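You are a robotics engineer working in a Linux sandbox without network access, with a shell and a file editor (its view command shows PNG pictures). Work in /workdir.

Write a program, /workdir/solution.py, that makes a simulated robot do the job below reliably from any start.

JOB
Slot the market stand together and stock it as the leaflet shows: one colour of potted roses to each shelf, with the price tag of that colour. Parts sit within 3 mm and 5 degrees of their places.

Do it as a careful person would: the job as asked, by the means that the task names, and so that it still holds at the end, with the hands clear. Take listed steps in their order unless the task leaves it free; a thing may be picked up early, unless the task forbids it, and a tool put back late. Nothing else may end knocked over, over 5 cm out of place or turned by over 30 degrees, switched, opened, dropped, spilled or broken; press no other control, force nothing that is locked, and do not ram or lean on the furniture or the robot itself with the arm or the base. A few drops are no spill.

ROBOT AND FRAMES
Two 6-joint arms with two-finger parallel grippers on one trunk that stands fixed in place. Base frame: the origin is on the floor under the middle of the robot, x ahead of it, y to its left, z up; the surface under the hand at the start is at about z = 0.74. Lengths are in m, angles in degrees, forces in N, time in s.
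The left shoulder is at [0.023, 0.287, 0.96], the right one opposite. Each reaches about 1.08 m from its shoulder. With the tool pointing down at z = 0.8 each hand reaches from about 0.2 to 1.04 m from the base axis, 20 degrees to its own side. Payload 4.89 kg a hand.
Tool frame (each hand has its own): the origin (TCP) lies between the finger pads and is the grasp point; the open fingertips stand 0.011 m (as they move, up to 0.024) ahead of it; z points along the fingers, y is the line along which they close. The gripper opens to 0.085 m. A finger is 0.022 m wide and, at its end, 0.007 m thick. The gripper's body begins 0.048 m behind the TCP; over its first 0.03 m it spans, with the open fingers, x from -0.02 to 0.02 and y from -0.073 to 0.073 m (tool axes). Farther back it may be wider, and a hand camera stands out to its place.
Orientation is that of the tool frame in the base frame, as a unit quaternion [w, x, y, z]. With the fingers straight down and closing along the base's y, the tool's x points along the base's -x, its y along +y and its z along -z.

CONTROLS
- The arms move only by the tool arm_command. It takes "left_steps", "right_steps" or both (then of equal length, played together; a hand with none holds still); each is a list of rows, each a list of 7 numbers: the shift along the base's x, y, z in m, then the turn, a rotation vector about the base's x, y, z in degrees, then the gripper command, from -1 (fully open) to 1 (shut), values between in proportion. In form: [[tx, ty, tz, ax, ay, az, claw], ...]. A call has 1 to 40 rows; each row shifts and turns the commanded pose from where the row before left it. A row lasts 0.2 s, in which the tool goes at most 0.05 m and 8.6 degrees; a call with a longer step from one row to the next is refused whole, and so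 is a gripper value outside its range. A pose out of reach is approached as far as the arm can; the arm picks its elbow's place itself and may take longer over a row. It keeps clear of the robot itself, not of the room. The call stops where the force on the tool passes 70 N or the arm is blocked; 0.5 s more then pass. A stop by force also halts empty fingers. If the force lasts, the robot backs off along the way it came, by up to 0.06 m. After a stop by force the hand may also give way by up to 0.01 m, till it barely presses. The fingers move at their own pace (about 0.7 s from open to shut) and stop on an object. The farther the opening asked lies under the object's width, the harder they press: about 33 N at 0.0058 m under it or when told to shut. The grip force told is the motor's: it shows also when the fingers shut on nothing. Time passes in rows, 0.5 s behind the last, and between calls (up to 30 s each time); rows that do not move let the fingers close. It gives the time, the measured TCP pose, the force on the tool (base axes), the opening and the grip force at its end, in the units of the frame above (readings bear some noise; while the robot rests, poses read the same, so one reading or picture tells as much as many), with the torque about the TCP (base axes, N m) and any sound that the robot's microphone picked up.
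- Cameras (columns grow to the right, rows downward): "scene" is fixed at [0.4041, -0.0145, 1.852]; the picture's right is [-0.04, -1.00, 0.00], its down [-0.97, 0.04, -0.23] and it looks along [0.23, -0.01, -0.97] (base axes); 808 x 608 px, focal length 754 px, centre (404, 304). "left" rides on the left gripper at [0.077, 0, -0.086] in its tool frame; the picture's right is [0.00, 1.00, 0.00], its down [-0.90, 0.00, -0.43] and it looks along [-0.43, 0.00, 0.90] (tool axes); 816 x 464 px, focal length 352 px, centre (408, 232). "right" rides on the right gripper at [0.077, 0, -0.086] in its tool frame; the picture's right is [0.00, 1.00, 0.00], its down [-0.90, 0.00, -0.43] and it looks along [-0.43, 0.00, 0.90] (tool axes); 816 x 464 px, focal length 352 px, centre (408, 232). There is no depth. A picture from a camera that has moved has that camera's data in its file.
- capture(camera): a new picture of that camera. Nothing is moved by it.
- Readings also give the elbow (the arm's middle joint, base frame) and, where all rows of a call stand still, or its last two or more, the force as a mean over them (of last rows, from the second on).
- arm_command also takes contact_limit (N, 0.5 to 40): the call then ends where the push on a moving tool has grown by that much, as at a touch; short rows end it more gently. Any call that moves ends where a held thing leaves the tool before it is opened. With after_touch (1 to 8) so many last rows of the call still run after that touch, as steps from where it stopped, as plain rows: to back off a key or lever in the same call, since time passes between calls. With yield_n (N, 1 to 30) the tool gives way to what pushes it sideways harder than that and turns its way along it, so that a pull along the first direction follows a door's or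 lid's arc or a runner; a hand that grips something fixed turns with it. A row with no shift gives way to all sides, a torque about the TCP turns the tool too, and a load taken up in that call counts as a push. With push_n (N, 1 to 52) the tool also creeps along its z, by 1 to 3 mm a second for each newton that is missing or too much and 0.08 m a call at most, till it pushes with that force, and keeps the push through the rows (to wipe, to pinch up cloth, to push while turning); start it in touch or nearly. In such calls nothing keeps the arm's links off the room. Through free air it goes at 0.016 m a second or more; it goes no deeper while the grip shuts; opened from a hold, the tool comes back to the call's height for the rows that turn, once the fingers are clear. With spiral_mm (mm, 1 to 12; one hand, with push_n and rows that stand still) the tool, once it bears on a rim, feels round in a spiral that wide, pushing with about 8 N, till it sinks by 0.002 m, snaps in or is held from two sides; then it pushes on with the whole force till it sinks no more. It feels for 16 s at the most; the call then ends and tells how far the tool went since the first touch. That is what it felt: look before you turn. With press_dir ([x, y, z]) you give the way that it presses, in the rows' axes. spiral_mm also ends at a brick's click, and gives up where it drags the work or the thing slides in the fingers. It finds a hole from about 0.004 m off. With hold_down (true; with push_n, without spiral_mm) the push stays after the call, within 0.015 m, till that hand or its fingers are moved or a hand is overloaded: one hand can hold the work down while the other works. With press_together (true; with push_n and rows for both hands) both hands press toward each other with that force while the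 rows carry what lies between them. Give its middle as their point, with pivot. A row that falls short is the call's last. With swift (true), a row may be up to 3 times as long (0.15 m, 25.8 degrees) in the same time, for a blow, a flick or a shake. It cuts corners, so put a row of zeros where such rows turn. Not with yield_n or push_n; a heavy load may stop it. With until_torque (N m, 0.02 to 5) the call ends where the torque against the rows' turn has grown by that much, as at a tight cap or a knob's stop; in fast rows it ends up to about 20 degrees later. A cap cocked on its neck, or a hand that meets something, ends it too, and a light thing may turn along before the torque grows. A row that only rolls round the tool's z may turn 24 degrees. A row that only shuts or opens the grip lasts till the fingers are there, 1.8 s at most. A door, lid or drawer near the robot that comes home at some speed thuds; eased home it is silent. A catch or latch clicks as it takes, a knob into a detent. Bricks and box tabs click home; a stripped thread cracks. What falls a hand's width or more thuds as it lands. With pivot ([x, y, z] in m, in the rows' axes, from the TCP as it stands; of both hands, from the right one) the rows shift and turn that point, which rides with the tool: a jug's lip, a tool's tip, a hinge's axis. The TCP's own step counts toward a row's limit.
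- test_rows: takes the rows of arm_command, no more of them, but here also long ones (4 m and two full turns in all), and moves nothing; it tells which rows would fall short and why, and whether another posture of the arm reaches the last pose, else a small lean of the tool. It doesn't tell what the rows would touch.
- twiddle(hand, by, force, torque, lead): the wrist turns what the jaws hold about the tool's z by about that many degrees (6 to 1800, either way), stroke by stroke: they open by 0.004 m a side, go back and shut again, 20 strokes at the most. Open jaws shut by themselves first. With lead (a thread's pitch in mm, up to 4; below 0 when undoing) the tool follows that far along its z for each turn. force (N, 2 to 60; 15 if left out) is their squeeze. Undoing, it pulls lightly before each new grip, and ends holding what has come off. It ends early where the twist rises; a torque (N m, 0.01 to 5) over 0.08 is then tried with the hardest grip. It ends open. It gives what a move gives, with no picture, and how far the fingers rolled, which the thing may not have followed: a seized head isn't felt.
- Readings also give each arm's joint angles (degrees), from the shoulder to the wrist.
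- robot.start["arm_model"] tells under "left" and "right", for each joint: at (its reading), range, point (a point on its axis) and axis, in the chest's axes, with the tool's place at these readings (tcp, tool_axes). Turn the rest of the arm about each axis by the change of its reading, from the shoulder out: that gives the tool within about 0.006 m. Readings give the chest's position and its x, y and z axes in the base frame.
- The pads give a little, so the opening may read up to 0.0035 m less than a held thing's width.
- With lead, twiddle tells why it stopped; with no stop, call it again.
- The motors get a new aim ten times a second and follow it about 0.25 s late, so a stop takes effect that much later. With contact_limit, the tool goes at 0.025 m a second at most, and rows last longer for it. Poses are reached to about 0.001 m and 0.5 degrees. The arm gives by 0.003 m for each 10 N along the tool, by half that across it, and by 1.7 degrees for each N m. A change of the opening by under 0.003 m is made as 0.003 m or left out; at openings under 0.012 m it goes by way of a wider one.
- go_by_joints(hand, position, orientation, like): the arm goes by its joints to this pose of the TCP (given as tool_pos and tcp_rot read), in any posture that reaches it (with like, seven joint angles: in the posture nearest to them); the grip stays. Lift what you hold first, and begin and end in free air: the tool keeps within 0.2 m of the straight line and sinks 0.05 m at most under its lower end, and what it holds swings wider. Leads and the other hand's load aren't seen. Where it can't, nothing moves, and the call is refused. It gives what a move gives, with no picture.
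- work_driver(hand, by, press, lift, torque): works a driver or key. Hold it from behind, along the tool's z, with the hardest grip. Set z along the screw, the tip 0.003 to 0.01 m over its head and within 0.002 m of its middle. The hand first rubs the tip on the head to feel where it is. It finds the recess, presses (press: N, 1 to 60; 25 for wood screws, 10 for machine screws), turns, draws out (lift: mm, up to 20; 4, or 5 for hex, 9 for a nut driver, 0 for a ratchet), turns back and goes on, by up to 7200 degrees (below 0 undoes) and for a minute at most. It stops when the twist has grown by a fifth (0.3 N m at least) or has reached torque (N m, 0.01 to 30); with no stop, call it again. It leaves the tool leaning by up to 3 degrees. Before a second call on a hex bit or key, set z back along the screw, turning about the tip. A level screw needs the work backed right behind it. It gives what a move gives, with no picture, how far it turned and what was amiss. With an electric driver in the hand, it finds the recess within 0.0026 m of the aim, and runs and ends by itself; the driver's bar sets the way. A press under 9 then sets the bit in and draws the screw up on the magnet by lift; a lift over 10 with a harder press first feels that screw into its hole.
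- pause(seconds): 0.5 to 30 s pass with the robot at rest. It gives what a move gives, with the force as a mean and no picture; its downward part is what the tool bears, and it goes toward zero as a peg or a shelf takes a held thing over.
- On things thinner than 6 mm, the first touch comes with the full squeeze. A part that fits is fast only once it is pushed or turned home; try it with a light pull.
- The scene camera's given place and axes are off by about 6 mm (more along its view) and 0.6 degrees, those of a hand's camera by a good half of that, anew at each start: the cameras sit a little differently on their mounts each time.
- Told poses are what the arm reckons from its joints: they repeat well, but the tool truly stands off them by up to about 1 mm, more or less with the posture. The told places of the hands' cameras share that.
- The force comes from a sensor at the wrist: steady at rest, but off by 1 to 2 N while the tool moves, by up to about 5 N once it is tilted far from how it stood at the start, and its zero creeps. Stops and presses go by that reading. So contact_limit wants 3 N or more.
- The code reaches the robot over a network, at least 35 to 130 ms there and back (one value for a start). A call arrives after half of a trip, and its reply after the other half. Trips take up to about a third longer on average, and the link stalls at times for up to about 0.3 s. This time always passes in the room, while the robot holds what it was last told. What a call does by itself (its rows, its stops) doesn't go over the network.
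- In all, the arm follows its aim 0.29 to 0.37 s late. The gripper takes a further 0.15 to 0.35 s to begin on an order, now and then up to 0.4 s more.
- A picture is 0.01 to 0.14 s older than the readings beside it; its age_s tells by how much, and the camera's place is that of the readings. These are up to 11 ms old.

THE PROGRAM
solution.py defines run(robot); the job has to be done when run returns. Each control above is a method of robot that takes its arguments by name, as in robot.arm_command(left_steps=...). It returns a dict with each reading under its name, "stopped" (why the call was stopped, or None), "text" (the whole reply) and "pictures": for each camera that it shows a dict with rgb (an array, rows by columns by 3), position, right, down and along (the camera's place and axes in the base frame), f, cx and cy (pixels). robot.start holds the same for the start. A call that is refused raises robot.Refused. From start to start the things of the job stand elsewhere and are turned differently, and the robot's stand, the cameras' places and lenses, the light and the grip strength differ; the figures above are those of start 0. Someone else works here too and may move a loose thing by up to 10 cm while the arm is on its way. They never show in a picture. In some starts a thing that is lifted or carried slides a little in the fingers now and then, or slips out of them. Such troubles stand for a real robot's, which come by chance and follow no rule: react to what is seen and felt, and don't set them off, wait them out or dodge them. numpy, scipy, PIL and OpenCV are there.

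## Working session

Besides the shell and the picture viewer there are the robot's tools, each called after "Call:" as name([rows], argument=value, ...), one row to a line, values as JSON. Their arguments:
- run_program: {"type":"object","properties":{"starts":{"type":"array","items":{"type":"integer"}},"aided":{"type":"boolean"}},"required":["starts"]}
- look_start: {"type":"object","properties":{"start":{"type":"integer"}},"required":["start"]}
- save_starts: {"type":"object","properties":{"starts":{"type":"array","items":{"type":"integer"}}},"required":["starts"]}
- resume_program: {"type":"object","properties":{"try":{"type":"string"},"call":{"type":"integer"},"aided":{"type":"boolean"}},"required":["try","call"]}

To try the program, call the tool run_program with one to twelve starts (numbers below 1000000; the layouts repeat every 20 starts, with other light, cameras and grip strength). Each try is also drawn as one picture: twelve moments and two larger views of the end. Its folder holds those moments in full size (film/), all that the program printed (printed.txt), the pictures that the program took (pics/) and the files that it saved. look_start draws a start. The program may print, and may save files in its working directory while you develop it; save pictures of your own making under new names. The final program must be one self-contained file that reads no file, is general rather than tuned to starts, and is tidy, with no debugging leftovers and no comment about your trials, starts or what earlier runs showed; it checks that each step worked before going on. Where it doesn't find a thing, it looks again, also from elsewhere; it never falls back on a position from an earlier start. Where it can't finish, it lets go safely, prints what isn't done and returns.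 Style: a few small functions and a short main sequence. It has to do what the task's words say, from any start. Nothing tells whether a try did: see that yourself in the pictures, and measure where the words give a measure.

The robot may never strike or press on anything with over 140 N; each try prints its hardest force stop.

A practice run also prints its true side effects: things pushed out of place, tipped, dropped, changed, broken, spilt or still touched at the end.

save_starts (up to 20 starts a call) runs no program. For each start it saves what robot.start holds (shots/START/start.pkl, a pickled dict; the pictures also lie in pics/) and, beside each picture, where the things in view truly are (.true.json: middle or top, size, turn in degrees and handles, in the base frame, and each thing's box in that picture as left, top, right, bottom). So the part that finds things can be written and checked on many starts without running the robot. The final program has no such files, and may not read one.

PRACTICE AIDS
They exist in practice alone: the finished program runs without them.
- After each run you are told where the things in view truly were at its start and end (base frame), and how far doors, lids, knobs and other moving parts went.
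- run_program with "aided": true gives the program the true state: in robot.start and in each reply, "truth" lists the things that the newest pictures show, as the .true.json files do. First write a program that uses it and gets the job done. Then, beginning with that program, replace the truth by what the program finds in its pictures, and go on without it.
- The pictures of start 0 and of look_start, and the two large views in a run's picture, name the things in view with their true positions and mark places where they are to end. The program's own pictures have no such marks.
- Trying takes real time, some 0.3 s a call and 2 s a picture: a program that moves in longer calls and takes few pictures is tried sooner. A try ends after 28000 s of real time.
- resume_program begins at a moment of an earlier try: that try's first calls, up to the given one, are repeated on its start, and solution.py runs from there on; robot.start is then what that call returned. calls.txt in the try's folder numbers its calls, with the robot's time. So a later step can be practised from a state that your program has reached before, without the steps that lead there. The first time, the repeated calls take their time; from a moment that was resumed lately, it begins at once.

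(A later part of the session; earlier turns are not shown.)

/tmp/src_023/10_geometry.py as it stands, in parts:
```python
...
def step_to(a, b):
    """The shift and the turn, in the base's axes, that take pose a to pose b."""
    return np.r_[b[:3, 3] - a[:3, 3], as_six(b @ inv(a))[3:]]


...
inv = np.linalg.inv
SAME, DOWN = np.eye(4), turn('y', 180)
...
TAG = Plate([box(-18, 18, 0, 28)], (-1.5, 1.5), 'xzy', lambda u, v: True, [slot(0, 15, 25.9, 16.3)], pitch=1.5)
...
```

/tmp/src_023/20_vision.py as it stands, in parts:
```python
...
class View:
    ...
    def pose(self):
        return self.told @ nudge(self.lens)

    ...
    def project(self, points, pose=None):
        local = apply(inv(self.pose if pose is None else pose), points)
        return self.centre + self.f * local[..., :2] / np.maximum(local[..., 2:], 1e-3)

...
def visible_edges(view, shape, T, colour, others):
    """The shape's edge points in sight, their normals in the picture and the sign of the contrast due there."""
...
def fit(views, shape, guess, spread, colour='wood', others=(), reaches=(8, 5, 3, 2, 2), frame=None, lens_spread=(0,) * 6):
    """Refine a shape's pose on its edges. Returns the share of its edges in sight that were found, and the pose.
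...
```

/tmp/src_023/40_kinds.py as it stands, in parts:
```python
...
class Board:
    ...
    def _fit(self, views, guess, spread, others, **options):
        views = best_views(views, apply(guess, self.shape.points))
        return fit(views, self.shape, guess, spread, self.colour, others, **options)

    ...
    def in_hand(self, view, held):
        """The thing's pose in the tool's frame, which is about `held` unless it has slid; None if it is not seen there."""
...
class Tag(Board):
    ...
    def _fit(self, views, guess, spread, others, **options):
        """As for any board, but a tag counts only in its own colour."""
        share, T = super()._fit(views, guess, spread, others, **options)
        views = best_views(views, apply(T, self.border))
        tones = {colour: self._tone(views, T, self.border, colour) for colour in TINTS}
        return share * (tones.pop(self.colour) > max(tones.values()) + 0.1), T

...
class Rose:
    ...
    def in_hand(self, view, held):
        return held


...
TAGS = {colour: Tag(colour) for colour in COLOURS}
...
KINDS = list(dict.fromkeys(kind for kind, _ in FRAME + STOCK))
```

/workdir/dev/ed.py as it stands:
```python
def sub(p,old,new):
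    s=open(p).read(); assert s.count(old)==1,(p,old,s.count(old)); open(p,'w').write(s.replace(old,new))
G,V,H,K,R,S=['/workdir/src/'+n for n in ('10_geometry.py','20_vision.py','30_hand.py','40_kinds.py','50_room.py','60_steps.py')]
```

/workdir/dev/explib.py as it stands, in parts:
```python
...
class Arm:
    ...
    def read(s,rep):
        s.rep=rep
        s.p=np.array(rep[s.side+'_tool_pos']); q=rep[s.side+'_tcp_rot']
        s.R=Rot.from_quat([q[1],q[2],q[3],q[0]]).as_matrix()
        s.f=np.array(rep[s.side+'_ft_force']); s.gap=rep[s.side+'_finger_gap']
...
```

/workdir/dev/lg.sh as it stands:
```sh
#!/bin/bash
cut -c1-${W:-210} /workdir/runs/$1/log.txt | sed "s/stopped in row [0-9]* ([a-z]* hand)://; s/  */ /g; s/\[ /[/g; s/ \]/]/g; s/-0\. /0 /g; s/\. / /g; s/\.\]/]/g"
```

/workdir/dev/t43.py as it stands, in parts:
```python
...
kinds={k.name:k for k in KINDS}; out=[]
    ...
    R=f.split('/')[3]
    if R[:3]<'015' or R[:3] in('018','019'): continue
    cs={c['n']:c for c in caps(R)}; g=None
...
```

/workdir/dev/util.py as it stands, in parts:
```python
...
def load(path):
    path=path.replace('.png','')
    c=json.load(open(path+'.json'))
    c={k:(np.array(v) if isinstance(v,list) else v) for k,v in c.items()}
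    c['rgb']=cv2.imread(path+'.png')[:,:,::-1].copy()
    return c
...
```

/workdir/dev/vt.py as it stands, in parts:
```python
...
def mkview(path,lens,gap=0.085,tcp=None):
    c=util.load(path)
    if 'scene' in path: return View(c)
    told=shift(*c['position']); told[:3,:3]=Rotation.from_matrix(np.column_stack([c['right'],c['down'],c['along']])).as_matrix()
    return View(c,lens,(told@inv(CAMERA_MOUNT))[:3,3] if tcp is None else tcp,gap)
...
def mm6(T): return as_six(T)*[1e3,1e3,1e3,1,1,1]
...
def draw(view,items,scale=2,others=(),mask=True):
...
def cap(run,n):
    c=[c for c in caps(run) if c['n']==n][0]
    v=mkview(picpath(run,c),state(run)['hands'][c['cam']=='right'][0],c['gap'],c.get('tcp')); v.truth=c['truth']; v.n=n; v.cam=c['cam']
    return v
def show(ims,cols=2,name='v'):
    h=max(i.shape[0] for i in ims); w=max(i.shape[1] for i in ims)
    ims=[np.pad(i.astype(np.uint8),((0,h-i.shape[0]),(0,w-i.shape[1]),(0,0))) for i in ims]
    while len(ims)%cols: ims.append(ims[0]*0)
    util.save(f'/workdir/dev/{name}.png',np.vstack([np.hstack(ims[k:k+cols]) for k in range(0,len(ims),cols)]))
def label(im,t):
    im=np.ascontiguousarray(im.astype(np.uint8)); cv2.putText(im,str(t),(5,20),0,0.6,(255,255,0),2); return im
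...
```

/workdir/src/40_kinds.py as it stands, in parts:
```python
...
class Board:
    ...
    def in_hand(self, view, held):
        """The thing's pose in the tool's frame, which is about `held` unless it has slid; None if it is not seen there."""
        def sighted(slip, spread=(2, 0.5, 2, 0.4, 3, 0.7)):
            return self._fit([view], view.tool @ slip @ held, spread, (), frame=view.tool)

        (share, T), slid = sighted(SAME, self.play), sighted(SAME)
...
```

View /workdir/runs/024_start1/pics/000_scene.png

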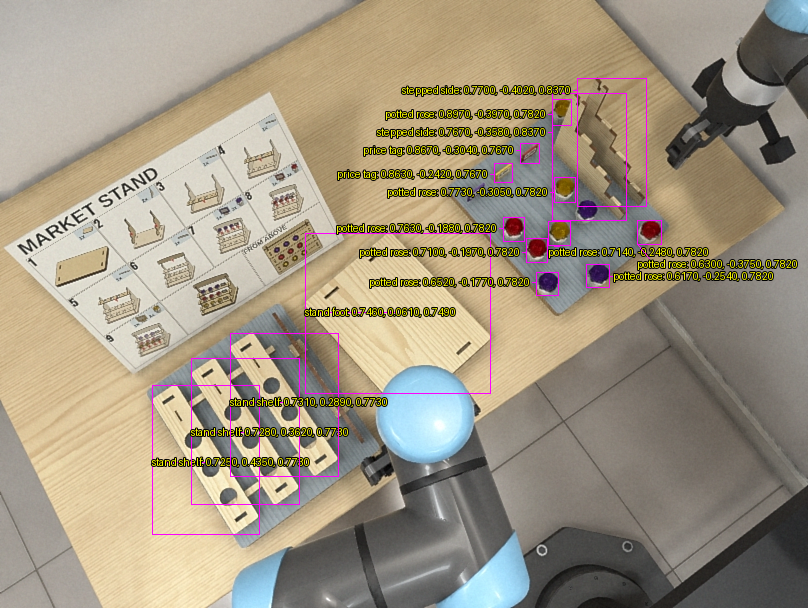

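View /workdir/runs/023_start41/film.png

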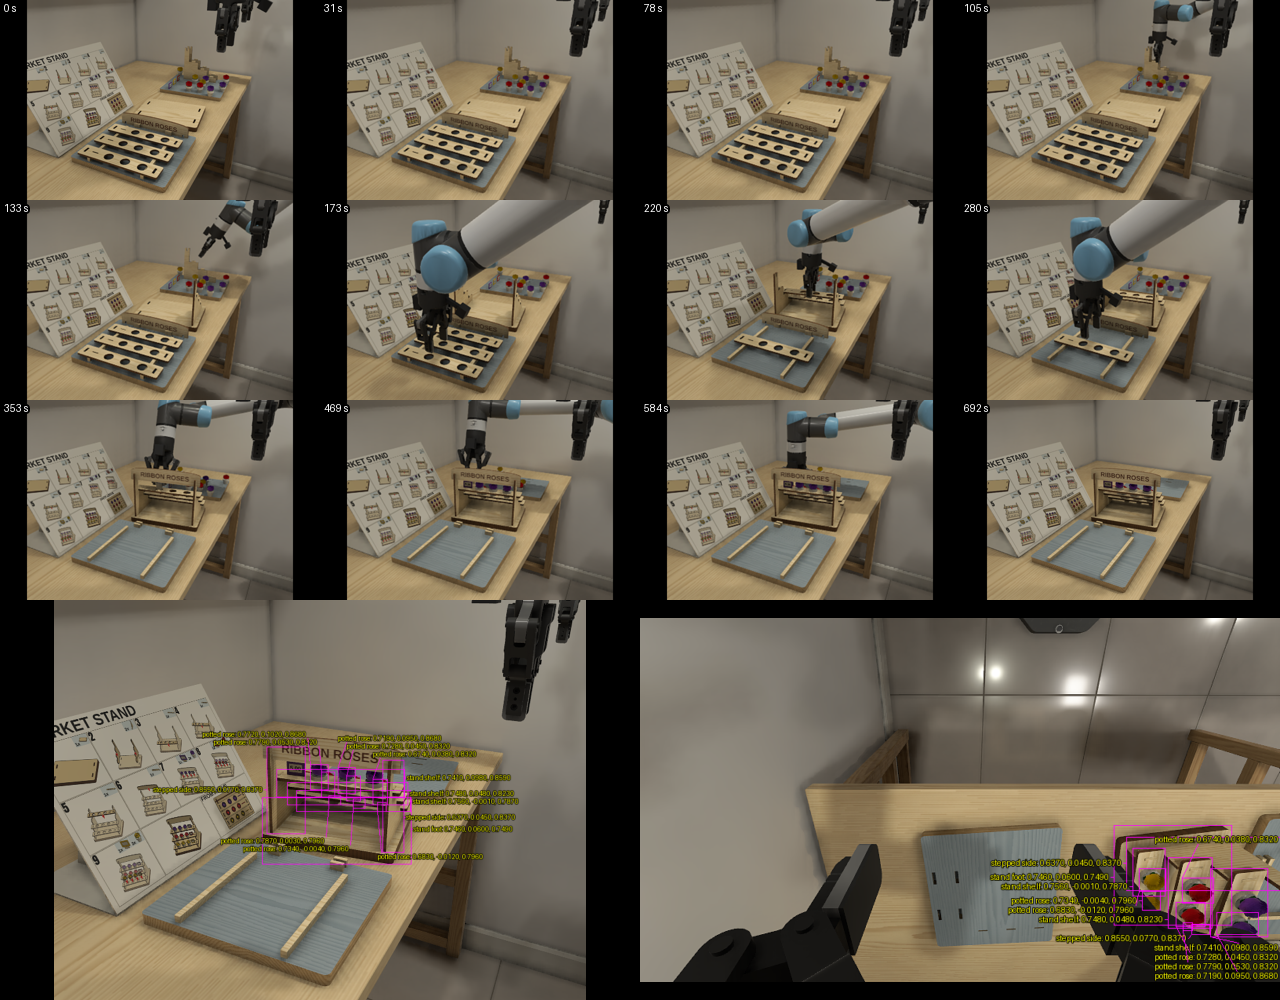

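```bash
cd /workdir; cat > dev/t47.py <<'E'
exec(open('/workdir/dev/vt.py').read())
ims=[]
for s in range(20):
    v=mkview(f'/workdir/shots/{s}/pics/000_scene.png',None)
    p=v.project(np.array([(x,y,z) for x in (.88,1.12) for y in (-.25,.45) for z in (.76,.95)]))
    a=np.maximum(p.min(0),0).astype(int); b=p.max(0).astype(int); im=v.rgb[a[1]:b[1],a[0]:b[0]]
    sc=min(480/im.shape[1],300/im.shape[0]); ims.append(label(cv2.resize(im,None,fx=sc,fy=sc,interpolation=cv2.INTER_CUBIC),s))
show(ims,4)
E
python3 dev/t47.py
```

```text
(no output)
```

View /workdir/dev/v.png

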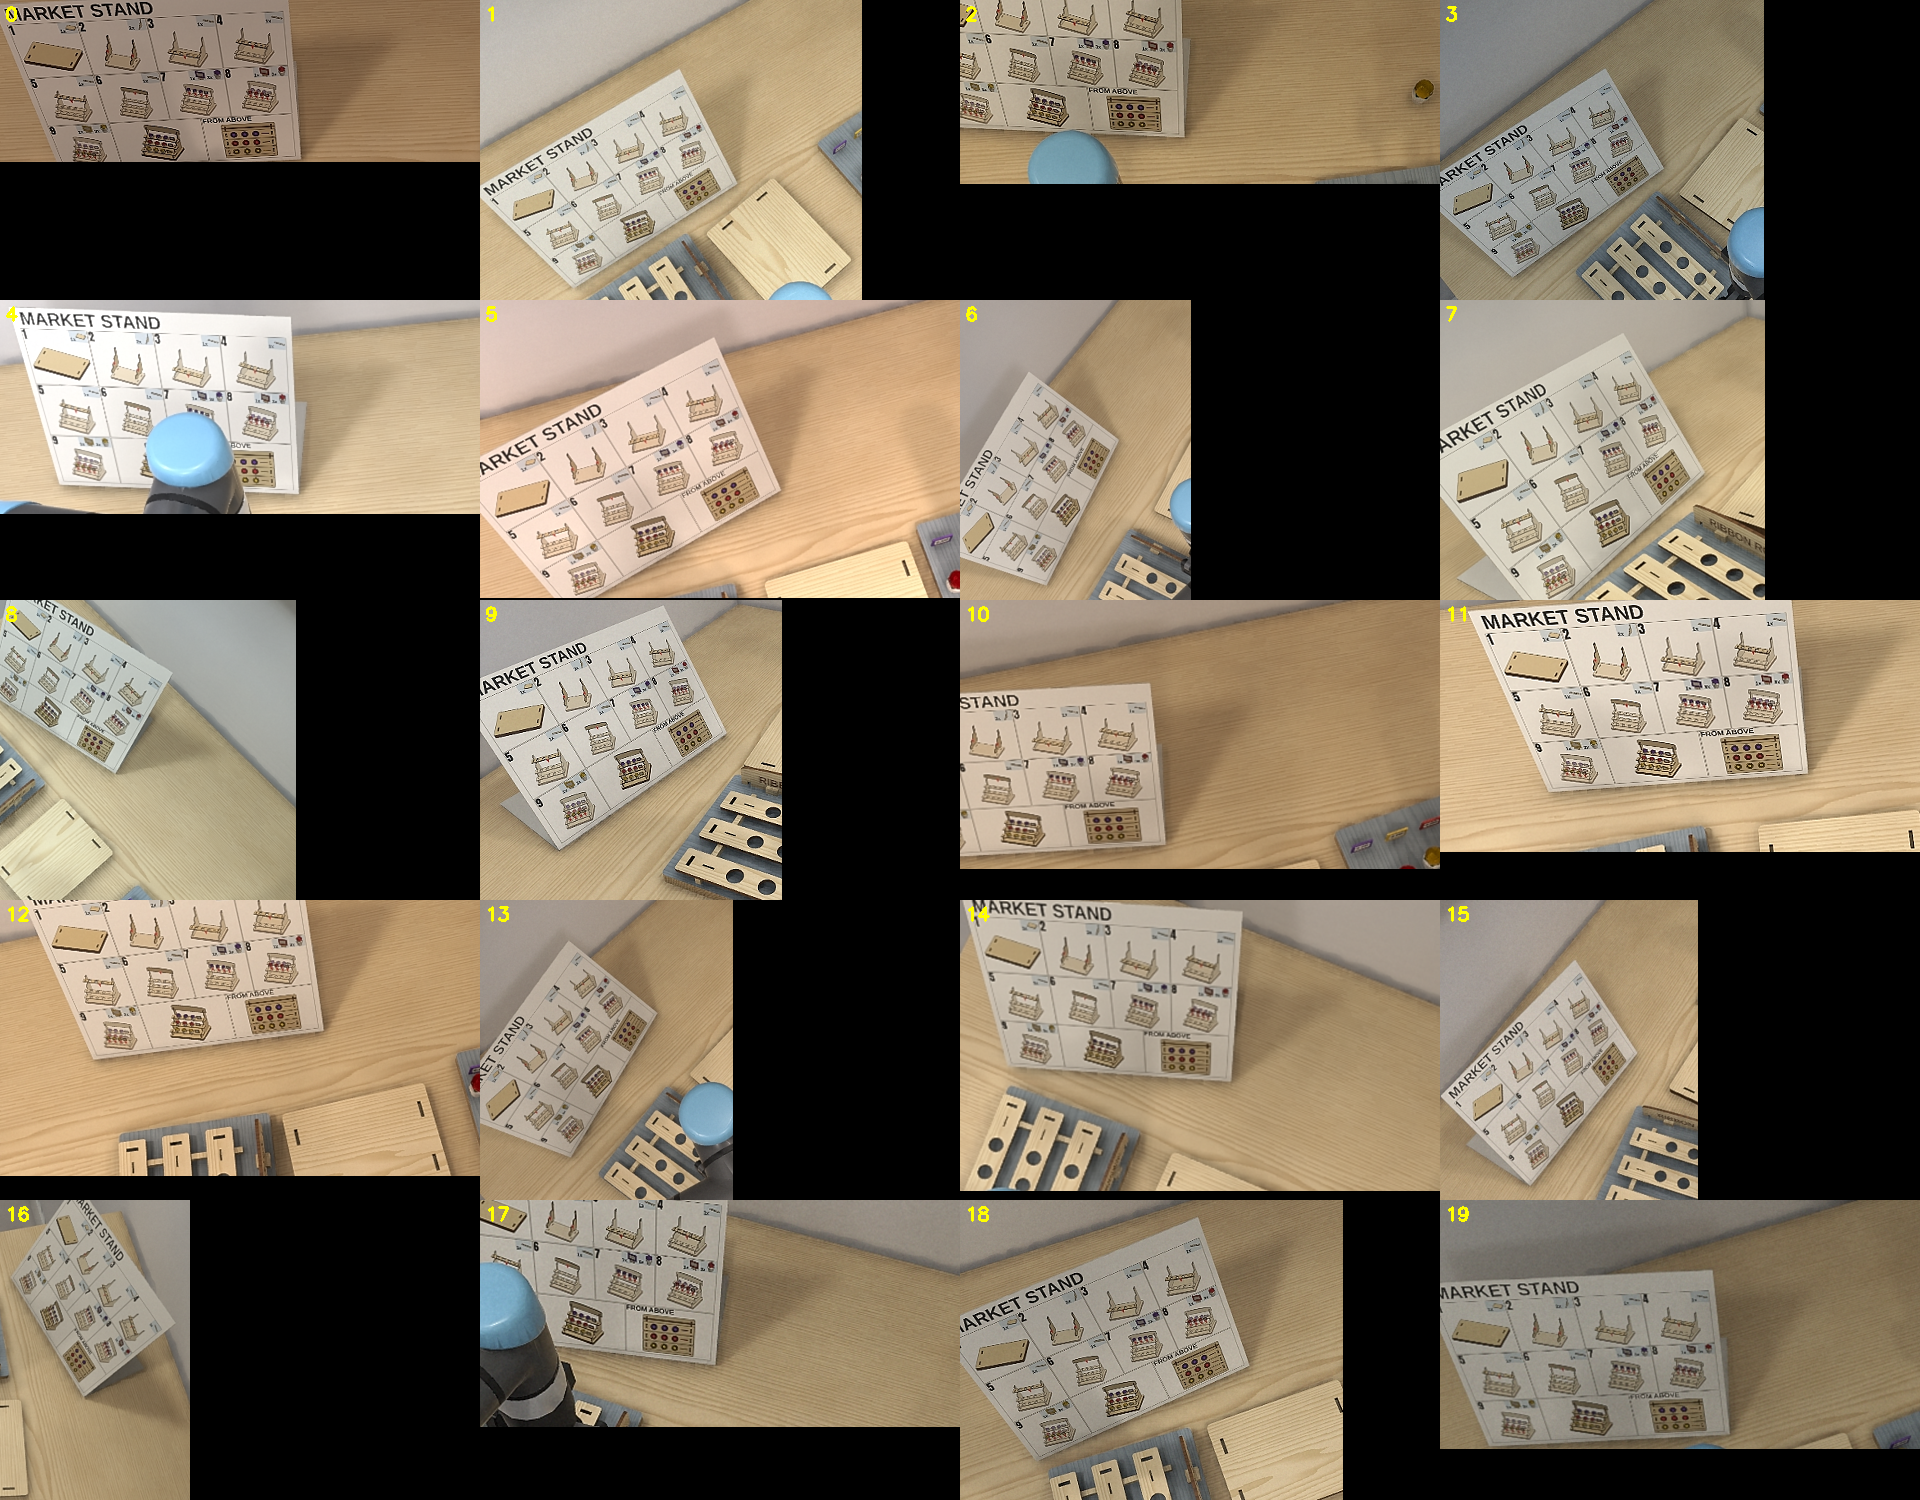

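```bash
cd /workdir; W=170 dev/lg.sh 023_start95 | awk -F'[][ ]' '$2>=149 && $2<=200' | grep -av capture | cut -c1-150; cat dev/tags.py | head -20
```

```text
[149 298] confirm purple tag q0.88 [-0.1 0.1 0 0 0 0.1]
[150 302] r 15 CL5 [811.7 -213.6 799.3] F [0.9 0.7 1.1] gap 42.3 
[151 304] r 1 [811.8 -213.8 799.4] F [0.6 0.7 0.9] gap 36.0 
[153 312] in_hand purple tag [-9.7 0 -3.5 0 -21.5 0.1]
[153 312] stand 1 q0.77 [-0.2 0.06 0.03]
[154 315] r 11 CL5 e [0.2 -0.6 13.8 0 0.2 -0] F [0 0.1 0.4] gap 36.0 
[155 316] r 2 CL5 e [0.3 -0.6 13.8 0 0.2 -0] F [-0.2 0.3 0.4] gap 36.0 
[156 317] r 2 CL5 e [-0.3 0.2 13.8 0 0.2 -0] F [0.3 0.3 0.2] gap 36.0 
[157 319] r 5 CL4 e [0.5 0.6 6.9 0 0.2 -0] F [0 0.3 1.5] gap 36.0 
[158 319] in_hand purple tag [-9.7 0 12.3 0 -0.4 0.1]
[158 319] TROUBLE in insert it has shifted in the fingers None
[160 321] in_hand purple tag [-8.1 0 10.1 0 -0.5 -0.1]
[160 321] stand 1 q0.83 [0.07 -0.04 -0.01]
[161 324] r 7 CL5 e [-0.3 -0.3 14 -0.1 0 0.2] F [0.2 0.3 1] gap 36.0 
[162 326] r 8 CL4 e [0.1 -0.4 -1.8 -0.1 0 0.2] F [-0.3 0.6 0.5] gap 36.0 
[163 326] in_hand purple tag [-1.2 0 2.4 0 1.2 0]
[163 326] TROUBLE in insert it has shifted in the fingers None
[165 328] in_hand purple tag [0 0 0 0 0 0]
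[165 328] stand 1 q0.81 [0.26 -0.07 -0.01]
[166 331] r 9 CL5 e [-0.5 0.3 13.5 -0.1 0 0.2] F [-0.1 -0.3 0.8] gap 36.0 
[167 333] r 8 CL4 e [-0.1 0.2 -1.1 -0.1 0 0.2] F [-0.1 0.3 0.5] gap 36.0 
[168 333] in_hand purple tag [-0.1 0 0 0 0 -0]
[168 333] inserted purple tag calls 3 [-0.1 0.2 -1.1 -0.1 0 0.2] early 0.0
[169 335] r 1 [716.1 -107.8 913] F [-0.1 0.2 0.5] gap 41.1 
[172 338] stand 1 q0.82 [-0.24 -0.24 -0]
[172 338] over_seat purple tag None
[172 338] TROUBLE in check it does not sit in its place [727 -108 876]
[172 338] RECOVER [727 -108 876]
[174 345] r 1 [695.7 -107.3 960.8] F [0.3 0.1 0.3] gap 85.2 
[183 358] stand 5 q0.82 [0.03 0.26 -0]
[183 358] over_seat purple tag None
[183 358] rescan 5 [727 -108 876] 2s {'purple rose': [[657, -222, 758, 0], [667, -345, 758, 0]], 'red rose': [[731, -284, 758, 0], [739, -334, 758, 0]
[183 358] plan 11.3 left at [727 -108 863 -91] grasp [0 -10 40 24 -24 88] tool [687 -107 874 -88 1 155]
[183 358] plan 5.2 right at [727 -108 863 -91] grasp [0 22 28 -35 35 85] tool [699 -107 885 -1 -44 -1]
[185 365] confirm purple tag q0.99 [0 0 -0.3 0 -0.2 -0]
[186 369] r 15 CL5 [699.8 -107.3 885.4] F [-0.5 0.2 0.5] gap 42.9 
[187 370] r 1 [699.6 -106.9 886] F [-0.8 0.5 2.7] gap 36.0 
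[187 370] LAYDOWN [668 -441 758 5] tilt 0
[189 376] in_hand purple tag [-0.1 -0.2 -0.2 0 -0.5 -0]
[190 379] r 7 CL5 e [1 -0.5 14.4 0.2 -0.2 -0.2] F [0.2 0.2 1.3] gap 36.0 
[191 380] r 2 CL5 e [0.4 0.2 14.4 0.2 -0.2 -0.2] F [0.7 0.3 1.5] gap 36.0 
[192 382] r 8 CL4 e [0.4 0.2 0.4 0.2 -0.2 -0.2] F [0.6 -0.3 2.4] gap 36.0 TOUCH
[193 382] in_hand purple tag [-0.1 0 0 0 -0.1 0]
[193 382] inserted purple tag calls 4 [0.4 0.2 0.4 0.2 -0.2 -0.2] early 0.0
[194 384] r 1 [666.6 -418.7 786] F [0.4 -0.2 1.6] gap 43.2 
[195 385] plan 3.0 right at [668 -441 758 5] grasp [0 0 39 0 0 90] tool [668 -441 797 0 0 -85]
[197 392] confirm purple tag q0.97 [0.1 0.1 0 0 0 -0.3]
[198 396] r 15 CL5 [668 -441.4 797.3] F [-0.1 0.4 0.6] gap 39.9 
[199 397] r 1 [668 -441.4 797.4] F [0 0.5 2.6] gap 36.0 
import sys,glob,re,os
kind=sys.argv[2] if len(sys.argv)>2 else 'tag'
for r in sorted(glob.glob(f'/workdir/runs/{sys.argv[1]}*')):
    f=False; line=''
    for l in open(r+'/log.txt'):
        l=re.sub(r' +',' ',l).replace('[ ','[').replace(' ]',']').replace('-0. ','0 ').replace('. ',' ').replace('.]',']').strip()
        n=l.split()[0][1:]; l=l.split('] ',1)[1] if '] ' in l else l
        if l.startswith('====='): f=kind in l; continue
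        if not f: continue
        if l.startswith('plan') and 'grasp' in l: g=l.split('grasp ')[1].split(' tool')[0]
        elif l.startswith('confirm'):
            if line: print(line)
            line=f"{os.path.basename(r)[9:]} {n} {l.split()[1][0]} g{g}"
        elif l.startswith('in_hand'): line+=f' H{n}'+l[l.find('['):]
        elif l.startswith('inserted'): line+=' I'+l.split('calls ')[1].replace('early ','e')
        elif l.startswith('over_seat'): line+=f' S{n}'+(l[l.find('['):] if '[' in l else 'None')
        elif l.startswith('TROUBLE'): line+=' !'
    if line: print(line)
```

```bash
cd /workdir; cat dev/sh.py; python3 - <<'E'
exec(open('/workdir/dev/vt.py').read())
R='023_start95'; ims=[]
for n in (153,158,160,163,168,172,175,185):
    v=cap(R,n); im=v.rgb[150:420,290:530] if n<175 or n==185 else v.rgb[100:370,290:530]
    ims.append(label(cv2.resize(im,None,fx=1.7,fy=1.7,interpolation=cv2.INTER_CUBIC),n))
show(ims,4)
E
```

```text
"""sh.py RUN n1 n2 ...: sheet of pictures -> dev/v.png"""
exec(open('/workdir/dev/vt.py').read())
show([label(cap(sys.argv[1],int(n)).rgb,n) for n in sys.argv[2:]],2)
```

View /workdir/dev/v.png

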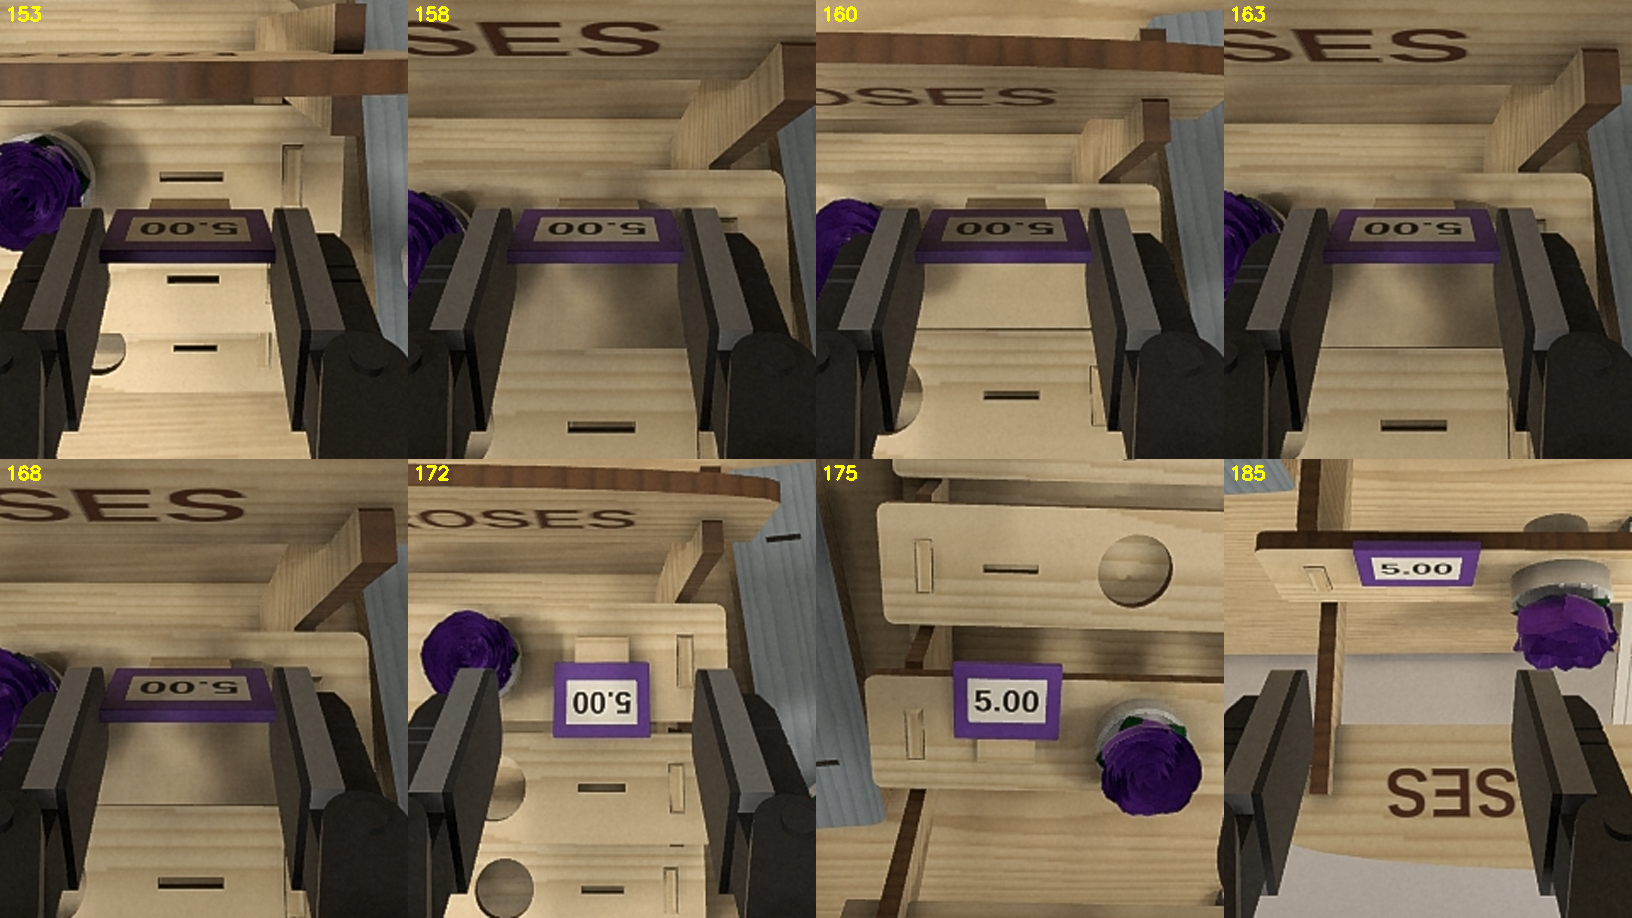

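```bash
cd /workdir; W=170 dev/lg.sh 023_start95 | awk -F'[][ ]' '$2>=146 && $2<=148' | grep -a plan; cat > dev/t48.py <<'E'
exec(open('/workdir/dev/vt.py').read())
R='023_start95'; ims=[]; k=TAGS['purple']
g=min(k.grasps,key=lambda q:np.abs(mm6(q.pose@DOWN)-[0,-10,40,24,-24,88]).sum()); held=inv(g.pose)
for n in (153,158,160,163):
    v=cap(R,n)
    new=k.in_hand(v,held); sh0=k._fit([v],v.tool@held,k.play,(),frame=v.tool)[0]; sh,T=k._fit([v],v.tool@new,k.play,(),frame=v.tool)
    print(n,'old share %.2f new share %.2f'%(sh0,sh),mm6(new).round(1),step_to(held,new)[[0,2]]*1e3)
    for T in (held,new): ims.append(label(draw(v,[(TAG,v.tool@T)],3,mask=False)[750:1000,1020:1440],n))
    if n in(153,160): held=new
show(ims,4)
E
python3 dev/t48.py
```

```text
[147 295] plan 6.1 right at [805 -215 758 -85] grasp [0 -5 42 12 12 -89] tool [811 -214 800 -1 15 5]Traceback (most recent call last):
  File "/workdir/dev/t48.py", line 6, in <module>
    new=k.in_hand(v,held); sh0=k._fit([v],v.tool@held,k.play,(),frame=v.tool)[0]; sh,T=k._fit([v],v.tool@new,k.play,(),frame=v.tool)
                                                                                                  ~~~~~~^~~~
ValueError: matmul: Input operand 1 does not have enough dimensions (has 0, gufunc core with signature (n?,k),(k,m?)->(n?,m?) requires 1)
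```

View /workdir/dev/v.png

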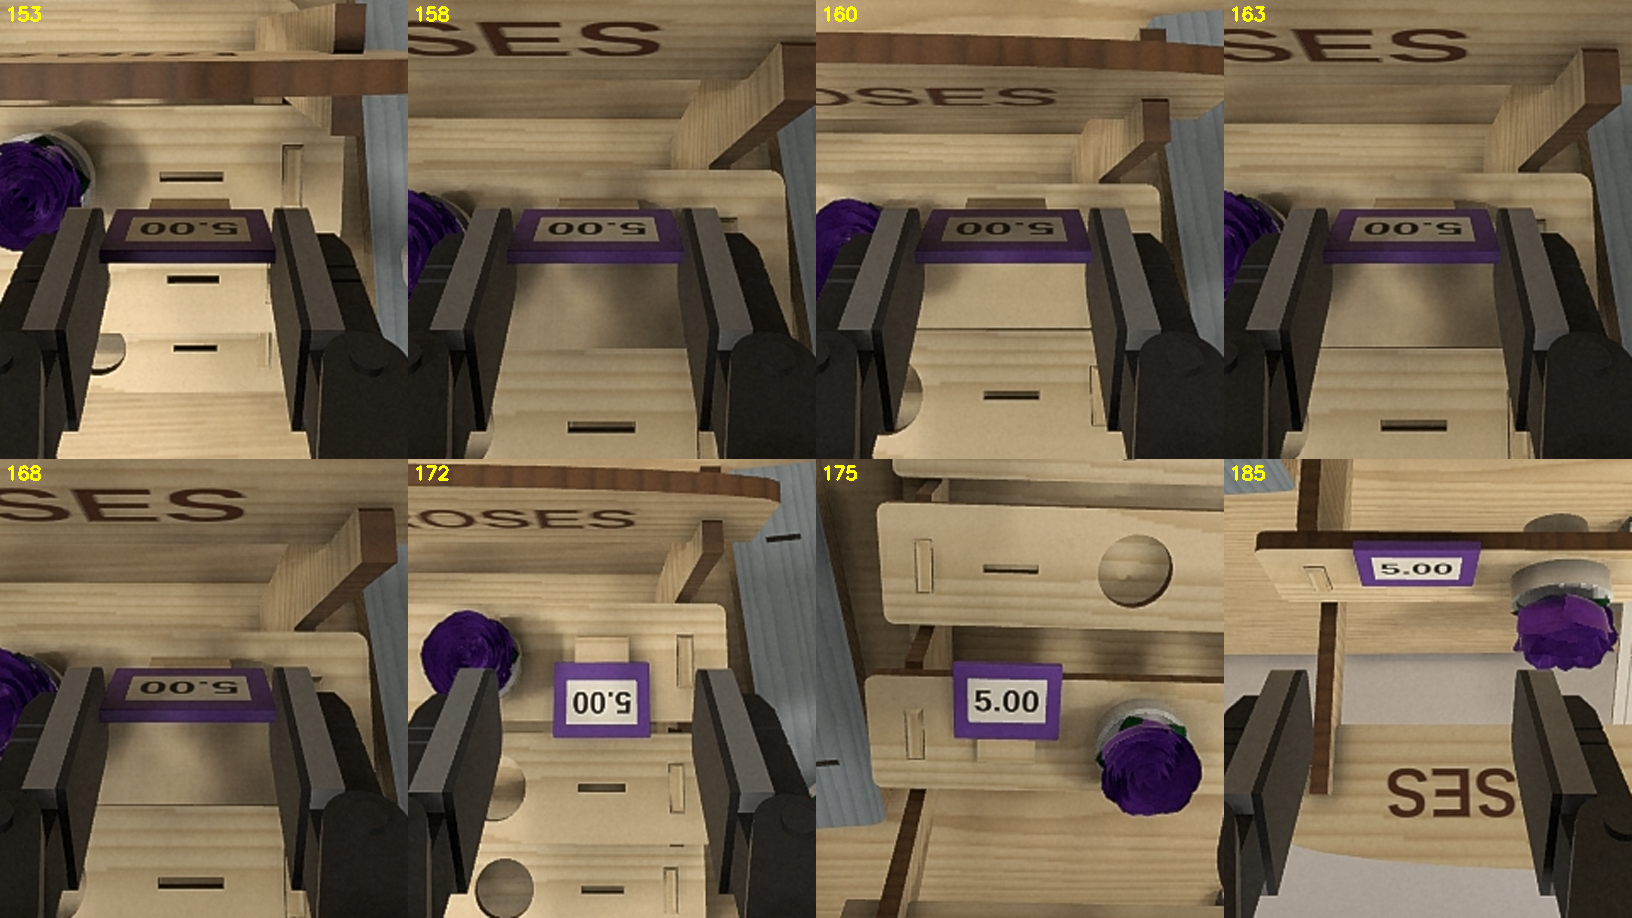

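```bash
cd /workdir; sed -i 's/\[0,-10,40,24,-24,88\]/[0,-5,42,12,12,-89]/' dev/t48.py; python3 dev/t48.py
```

```text
153 old share 0.00 new share 0.85 [-14.6  -0.   38.7 106.5 106.6  34.8] [-8.9  -3.39]
158 old share 0.50 new share 1.00 [-24.3  -0.   51.  106.2 106.4  35.1] [-9.74 12.28]
160 old share 0.62 new share 1.00 [-20.9   0.   46.5 106.3 106.3  35.1] [-6.27  7.77]
163 old share 0.79 new share 1.00 [-23.1  -0.   49.3 106.1 106.2  35.3] [-2.28  2.84]
```

View /workdir/dev/v.png

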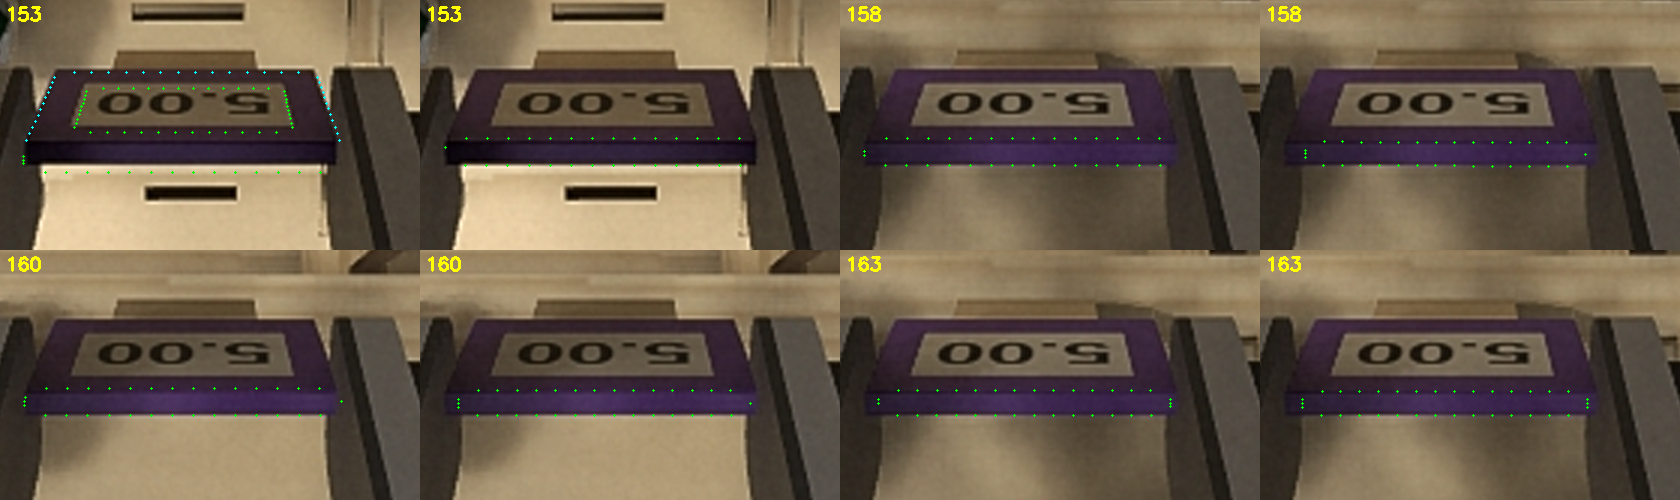

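```bash
cd /workdir; cat > /tmp/e4.py <<'E'
exec(open('/workdir/dev/ed.py').read())
sub(K,'''        def sighted(slip, spread=(2, 0.5, 2, 0.4, 3, 0.7)):
            return self._fit([view], view.tool @ slip @ held, spread, (), frame=view.tool)
''','''        def shown(T):
            return len(visible_edges(view, self.shape, T, self.colour, ())[0])

        def sighted(slip, spread=(2, 0.5, 2, 0.4, 3, 0.7)):
            """A fit counts for less where it would leave far fewer edges in sight, as with a tag swung edge on."""
            share, T = fit([view], self.shape, view.tool @ slip @ held, spread, self.colour, frame=view.tool)
            return share * min(1, 1.3 * shown(T) / shown(view.tool @ held)), T
''')
E
python3 /tmp/e4.py; sed -i "s/R\[:3\] in('018','019')/R[:3] in('018','019','021')/" dev/t43.py; python3 dev/t43.py | cut -c1-100 | grep -v "^   "; cat > dev/t49.py <<'E'
"""in_hand regression: t49.py kind part nparts"""
exec(open('/workdir/dev/vt.py').read())
import re
D=pickle.load(open('/workdir/dev/inhand.pkl','rb')); kinds={k.name:k for k in KINDS}; c=0
for R,n,kn,held,tr,old in [d for d in D if d[2].endswith(sys.argv[1])][int(sys.argv[2])::int(sys.argv[3])]:
    v=cap(R,n); k=kinds[kn]; new=k.in_hand(v,held); c+=1
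    o=None if old=='None' else np.array(old.strip('[]').split(),float)
    d=None if new is None else step_to(held,new)*[1e3,1e3,1e3,1,1,1]
    if d is None or o is None or np.abs(d-o)[:3].max()>1.5 or np.abs(d[:3]).max()>2.5:
        print(R[:3]+'_'+R[9:],n,kn[0],'true',None if tr is None else tr.round(),'old',None if o is None else o[[0,2,4]],'new',None if d is None else d[[0,2,4]].round(1))
print(c)
E
(python3 dev/t49.py tag 0 2 & python3 dev/t49.py tag 1 2; wait)
```

```text
side 121 121 [-0.09 -0.02  0.28]
shelf 159 159 [0.05 0.01 0.63]
sign 50 0 
tag 158 101 [0.03 0.03 0.87]
016_24 245 r true [ 2. -0.  1.] old [ 0.  -0.1 -0.1] new [ 1.9  0.2 -0.7]
016_34 187 p true None old [-0.5  0.3 -1.3] new [ 1.1  0.  -0.7]
017_21 194 p true None old [-1.  -0.3 -0.9] new [ 1.2  0.6 -1.5]
020_18 236 r true [ 1. -0.  6.] old [ 0.6  4.9 -0.2] new [ 0.8  4.9 -0.2]
023_93 152 p true None old [-0.2 -0.  -0.1] new [ -3.6   0.8 -13. ]
023_95 153 p true None old [ -9.7  -3.5 -21.5] new [ 0.7 -0.1 -0.8]
79
016_22 220 r true [ 1. -1.  2.] old [-1.1  1.7 -1.4] new [ 1.2  0.6 -1.9]
016_24 186 p true None old [-0.9  1.9 -5.5] new [ 1.   0.1 -0.7]
016_28 216 r true [ 2. -0.  2.] old [-2.2  3.2 -6.4] new [ 0.7  0.5 -1.5]
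016_32 205 r true [2. 0. 1.] old [ 0.2  0.1 -0. ] new [ 1.8  0.5 -0.6]
016_33 320 y true [-0.  1. -1.] old [-0.7  2.3  0.8] new [ 0.6 -0.  -0.8]
016_35 164 p true None old None new [ 1.5  0.2 -0.1]
017_38 180 p true None old [ 6.4 -3.6 21. ] new [ 5.9 -3.9 20.8]
022_60 546 r true [ 0.  0. -0.] old [ 3.3  0.5 -2.8] new [0.6 0.  0.3]
022_60 635 y true [ 3. -0. -1.] old [2.4 0.2 2.2] new [3.3 0.5 7.5]
023_76 159 p true None old [ 2.4  1.9 -2.8] new [ 2.9  1.8 -2.4]
79
```

```bash
cd /workdir; cat > dev/t48.py <<'E'
exec(open('/workdir/dev/vt.py').read())
D={(d[0],d[1]):d for d in pickle.load(open('/workdir/dev/inhand.pkl','rb'))}; kinds={k.name:k for k in KINDS}; ims=[]
for a in sys.argv[1:]:
    R,n=a.replace('_','_start').split(':'); _,n,kn,held,tr,old=D[R,int(n)]; k=kinds[kn]; v=cap(R,n)
    new=k.in_hand(v,held); f=lambda T:fit([v],TAG,v.tool@T,k.play,k.colour,frame=v.tool)
    print(a,'%.2f %.2f'%(f(held)[0],f(new)[0]))
    for T in (f(held)[1],v.tool@new): ims.append(label(draw(v,[(TAG,T)],3,mask=False)[680:1030,1020:1440],a))
show(ims,4)
E
python3 dev/t48.py 023_93:152 017_38:180 022_60:635 023_76:159
```

```text
023_93:152 0.79 0.96
017_38:180 0.55 0.74
022_60:635 0.85 0.92
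023_76:159 0.99 1.00
```

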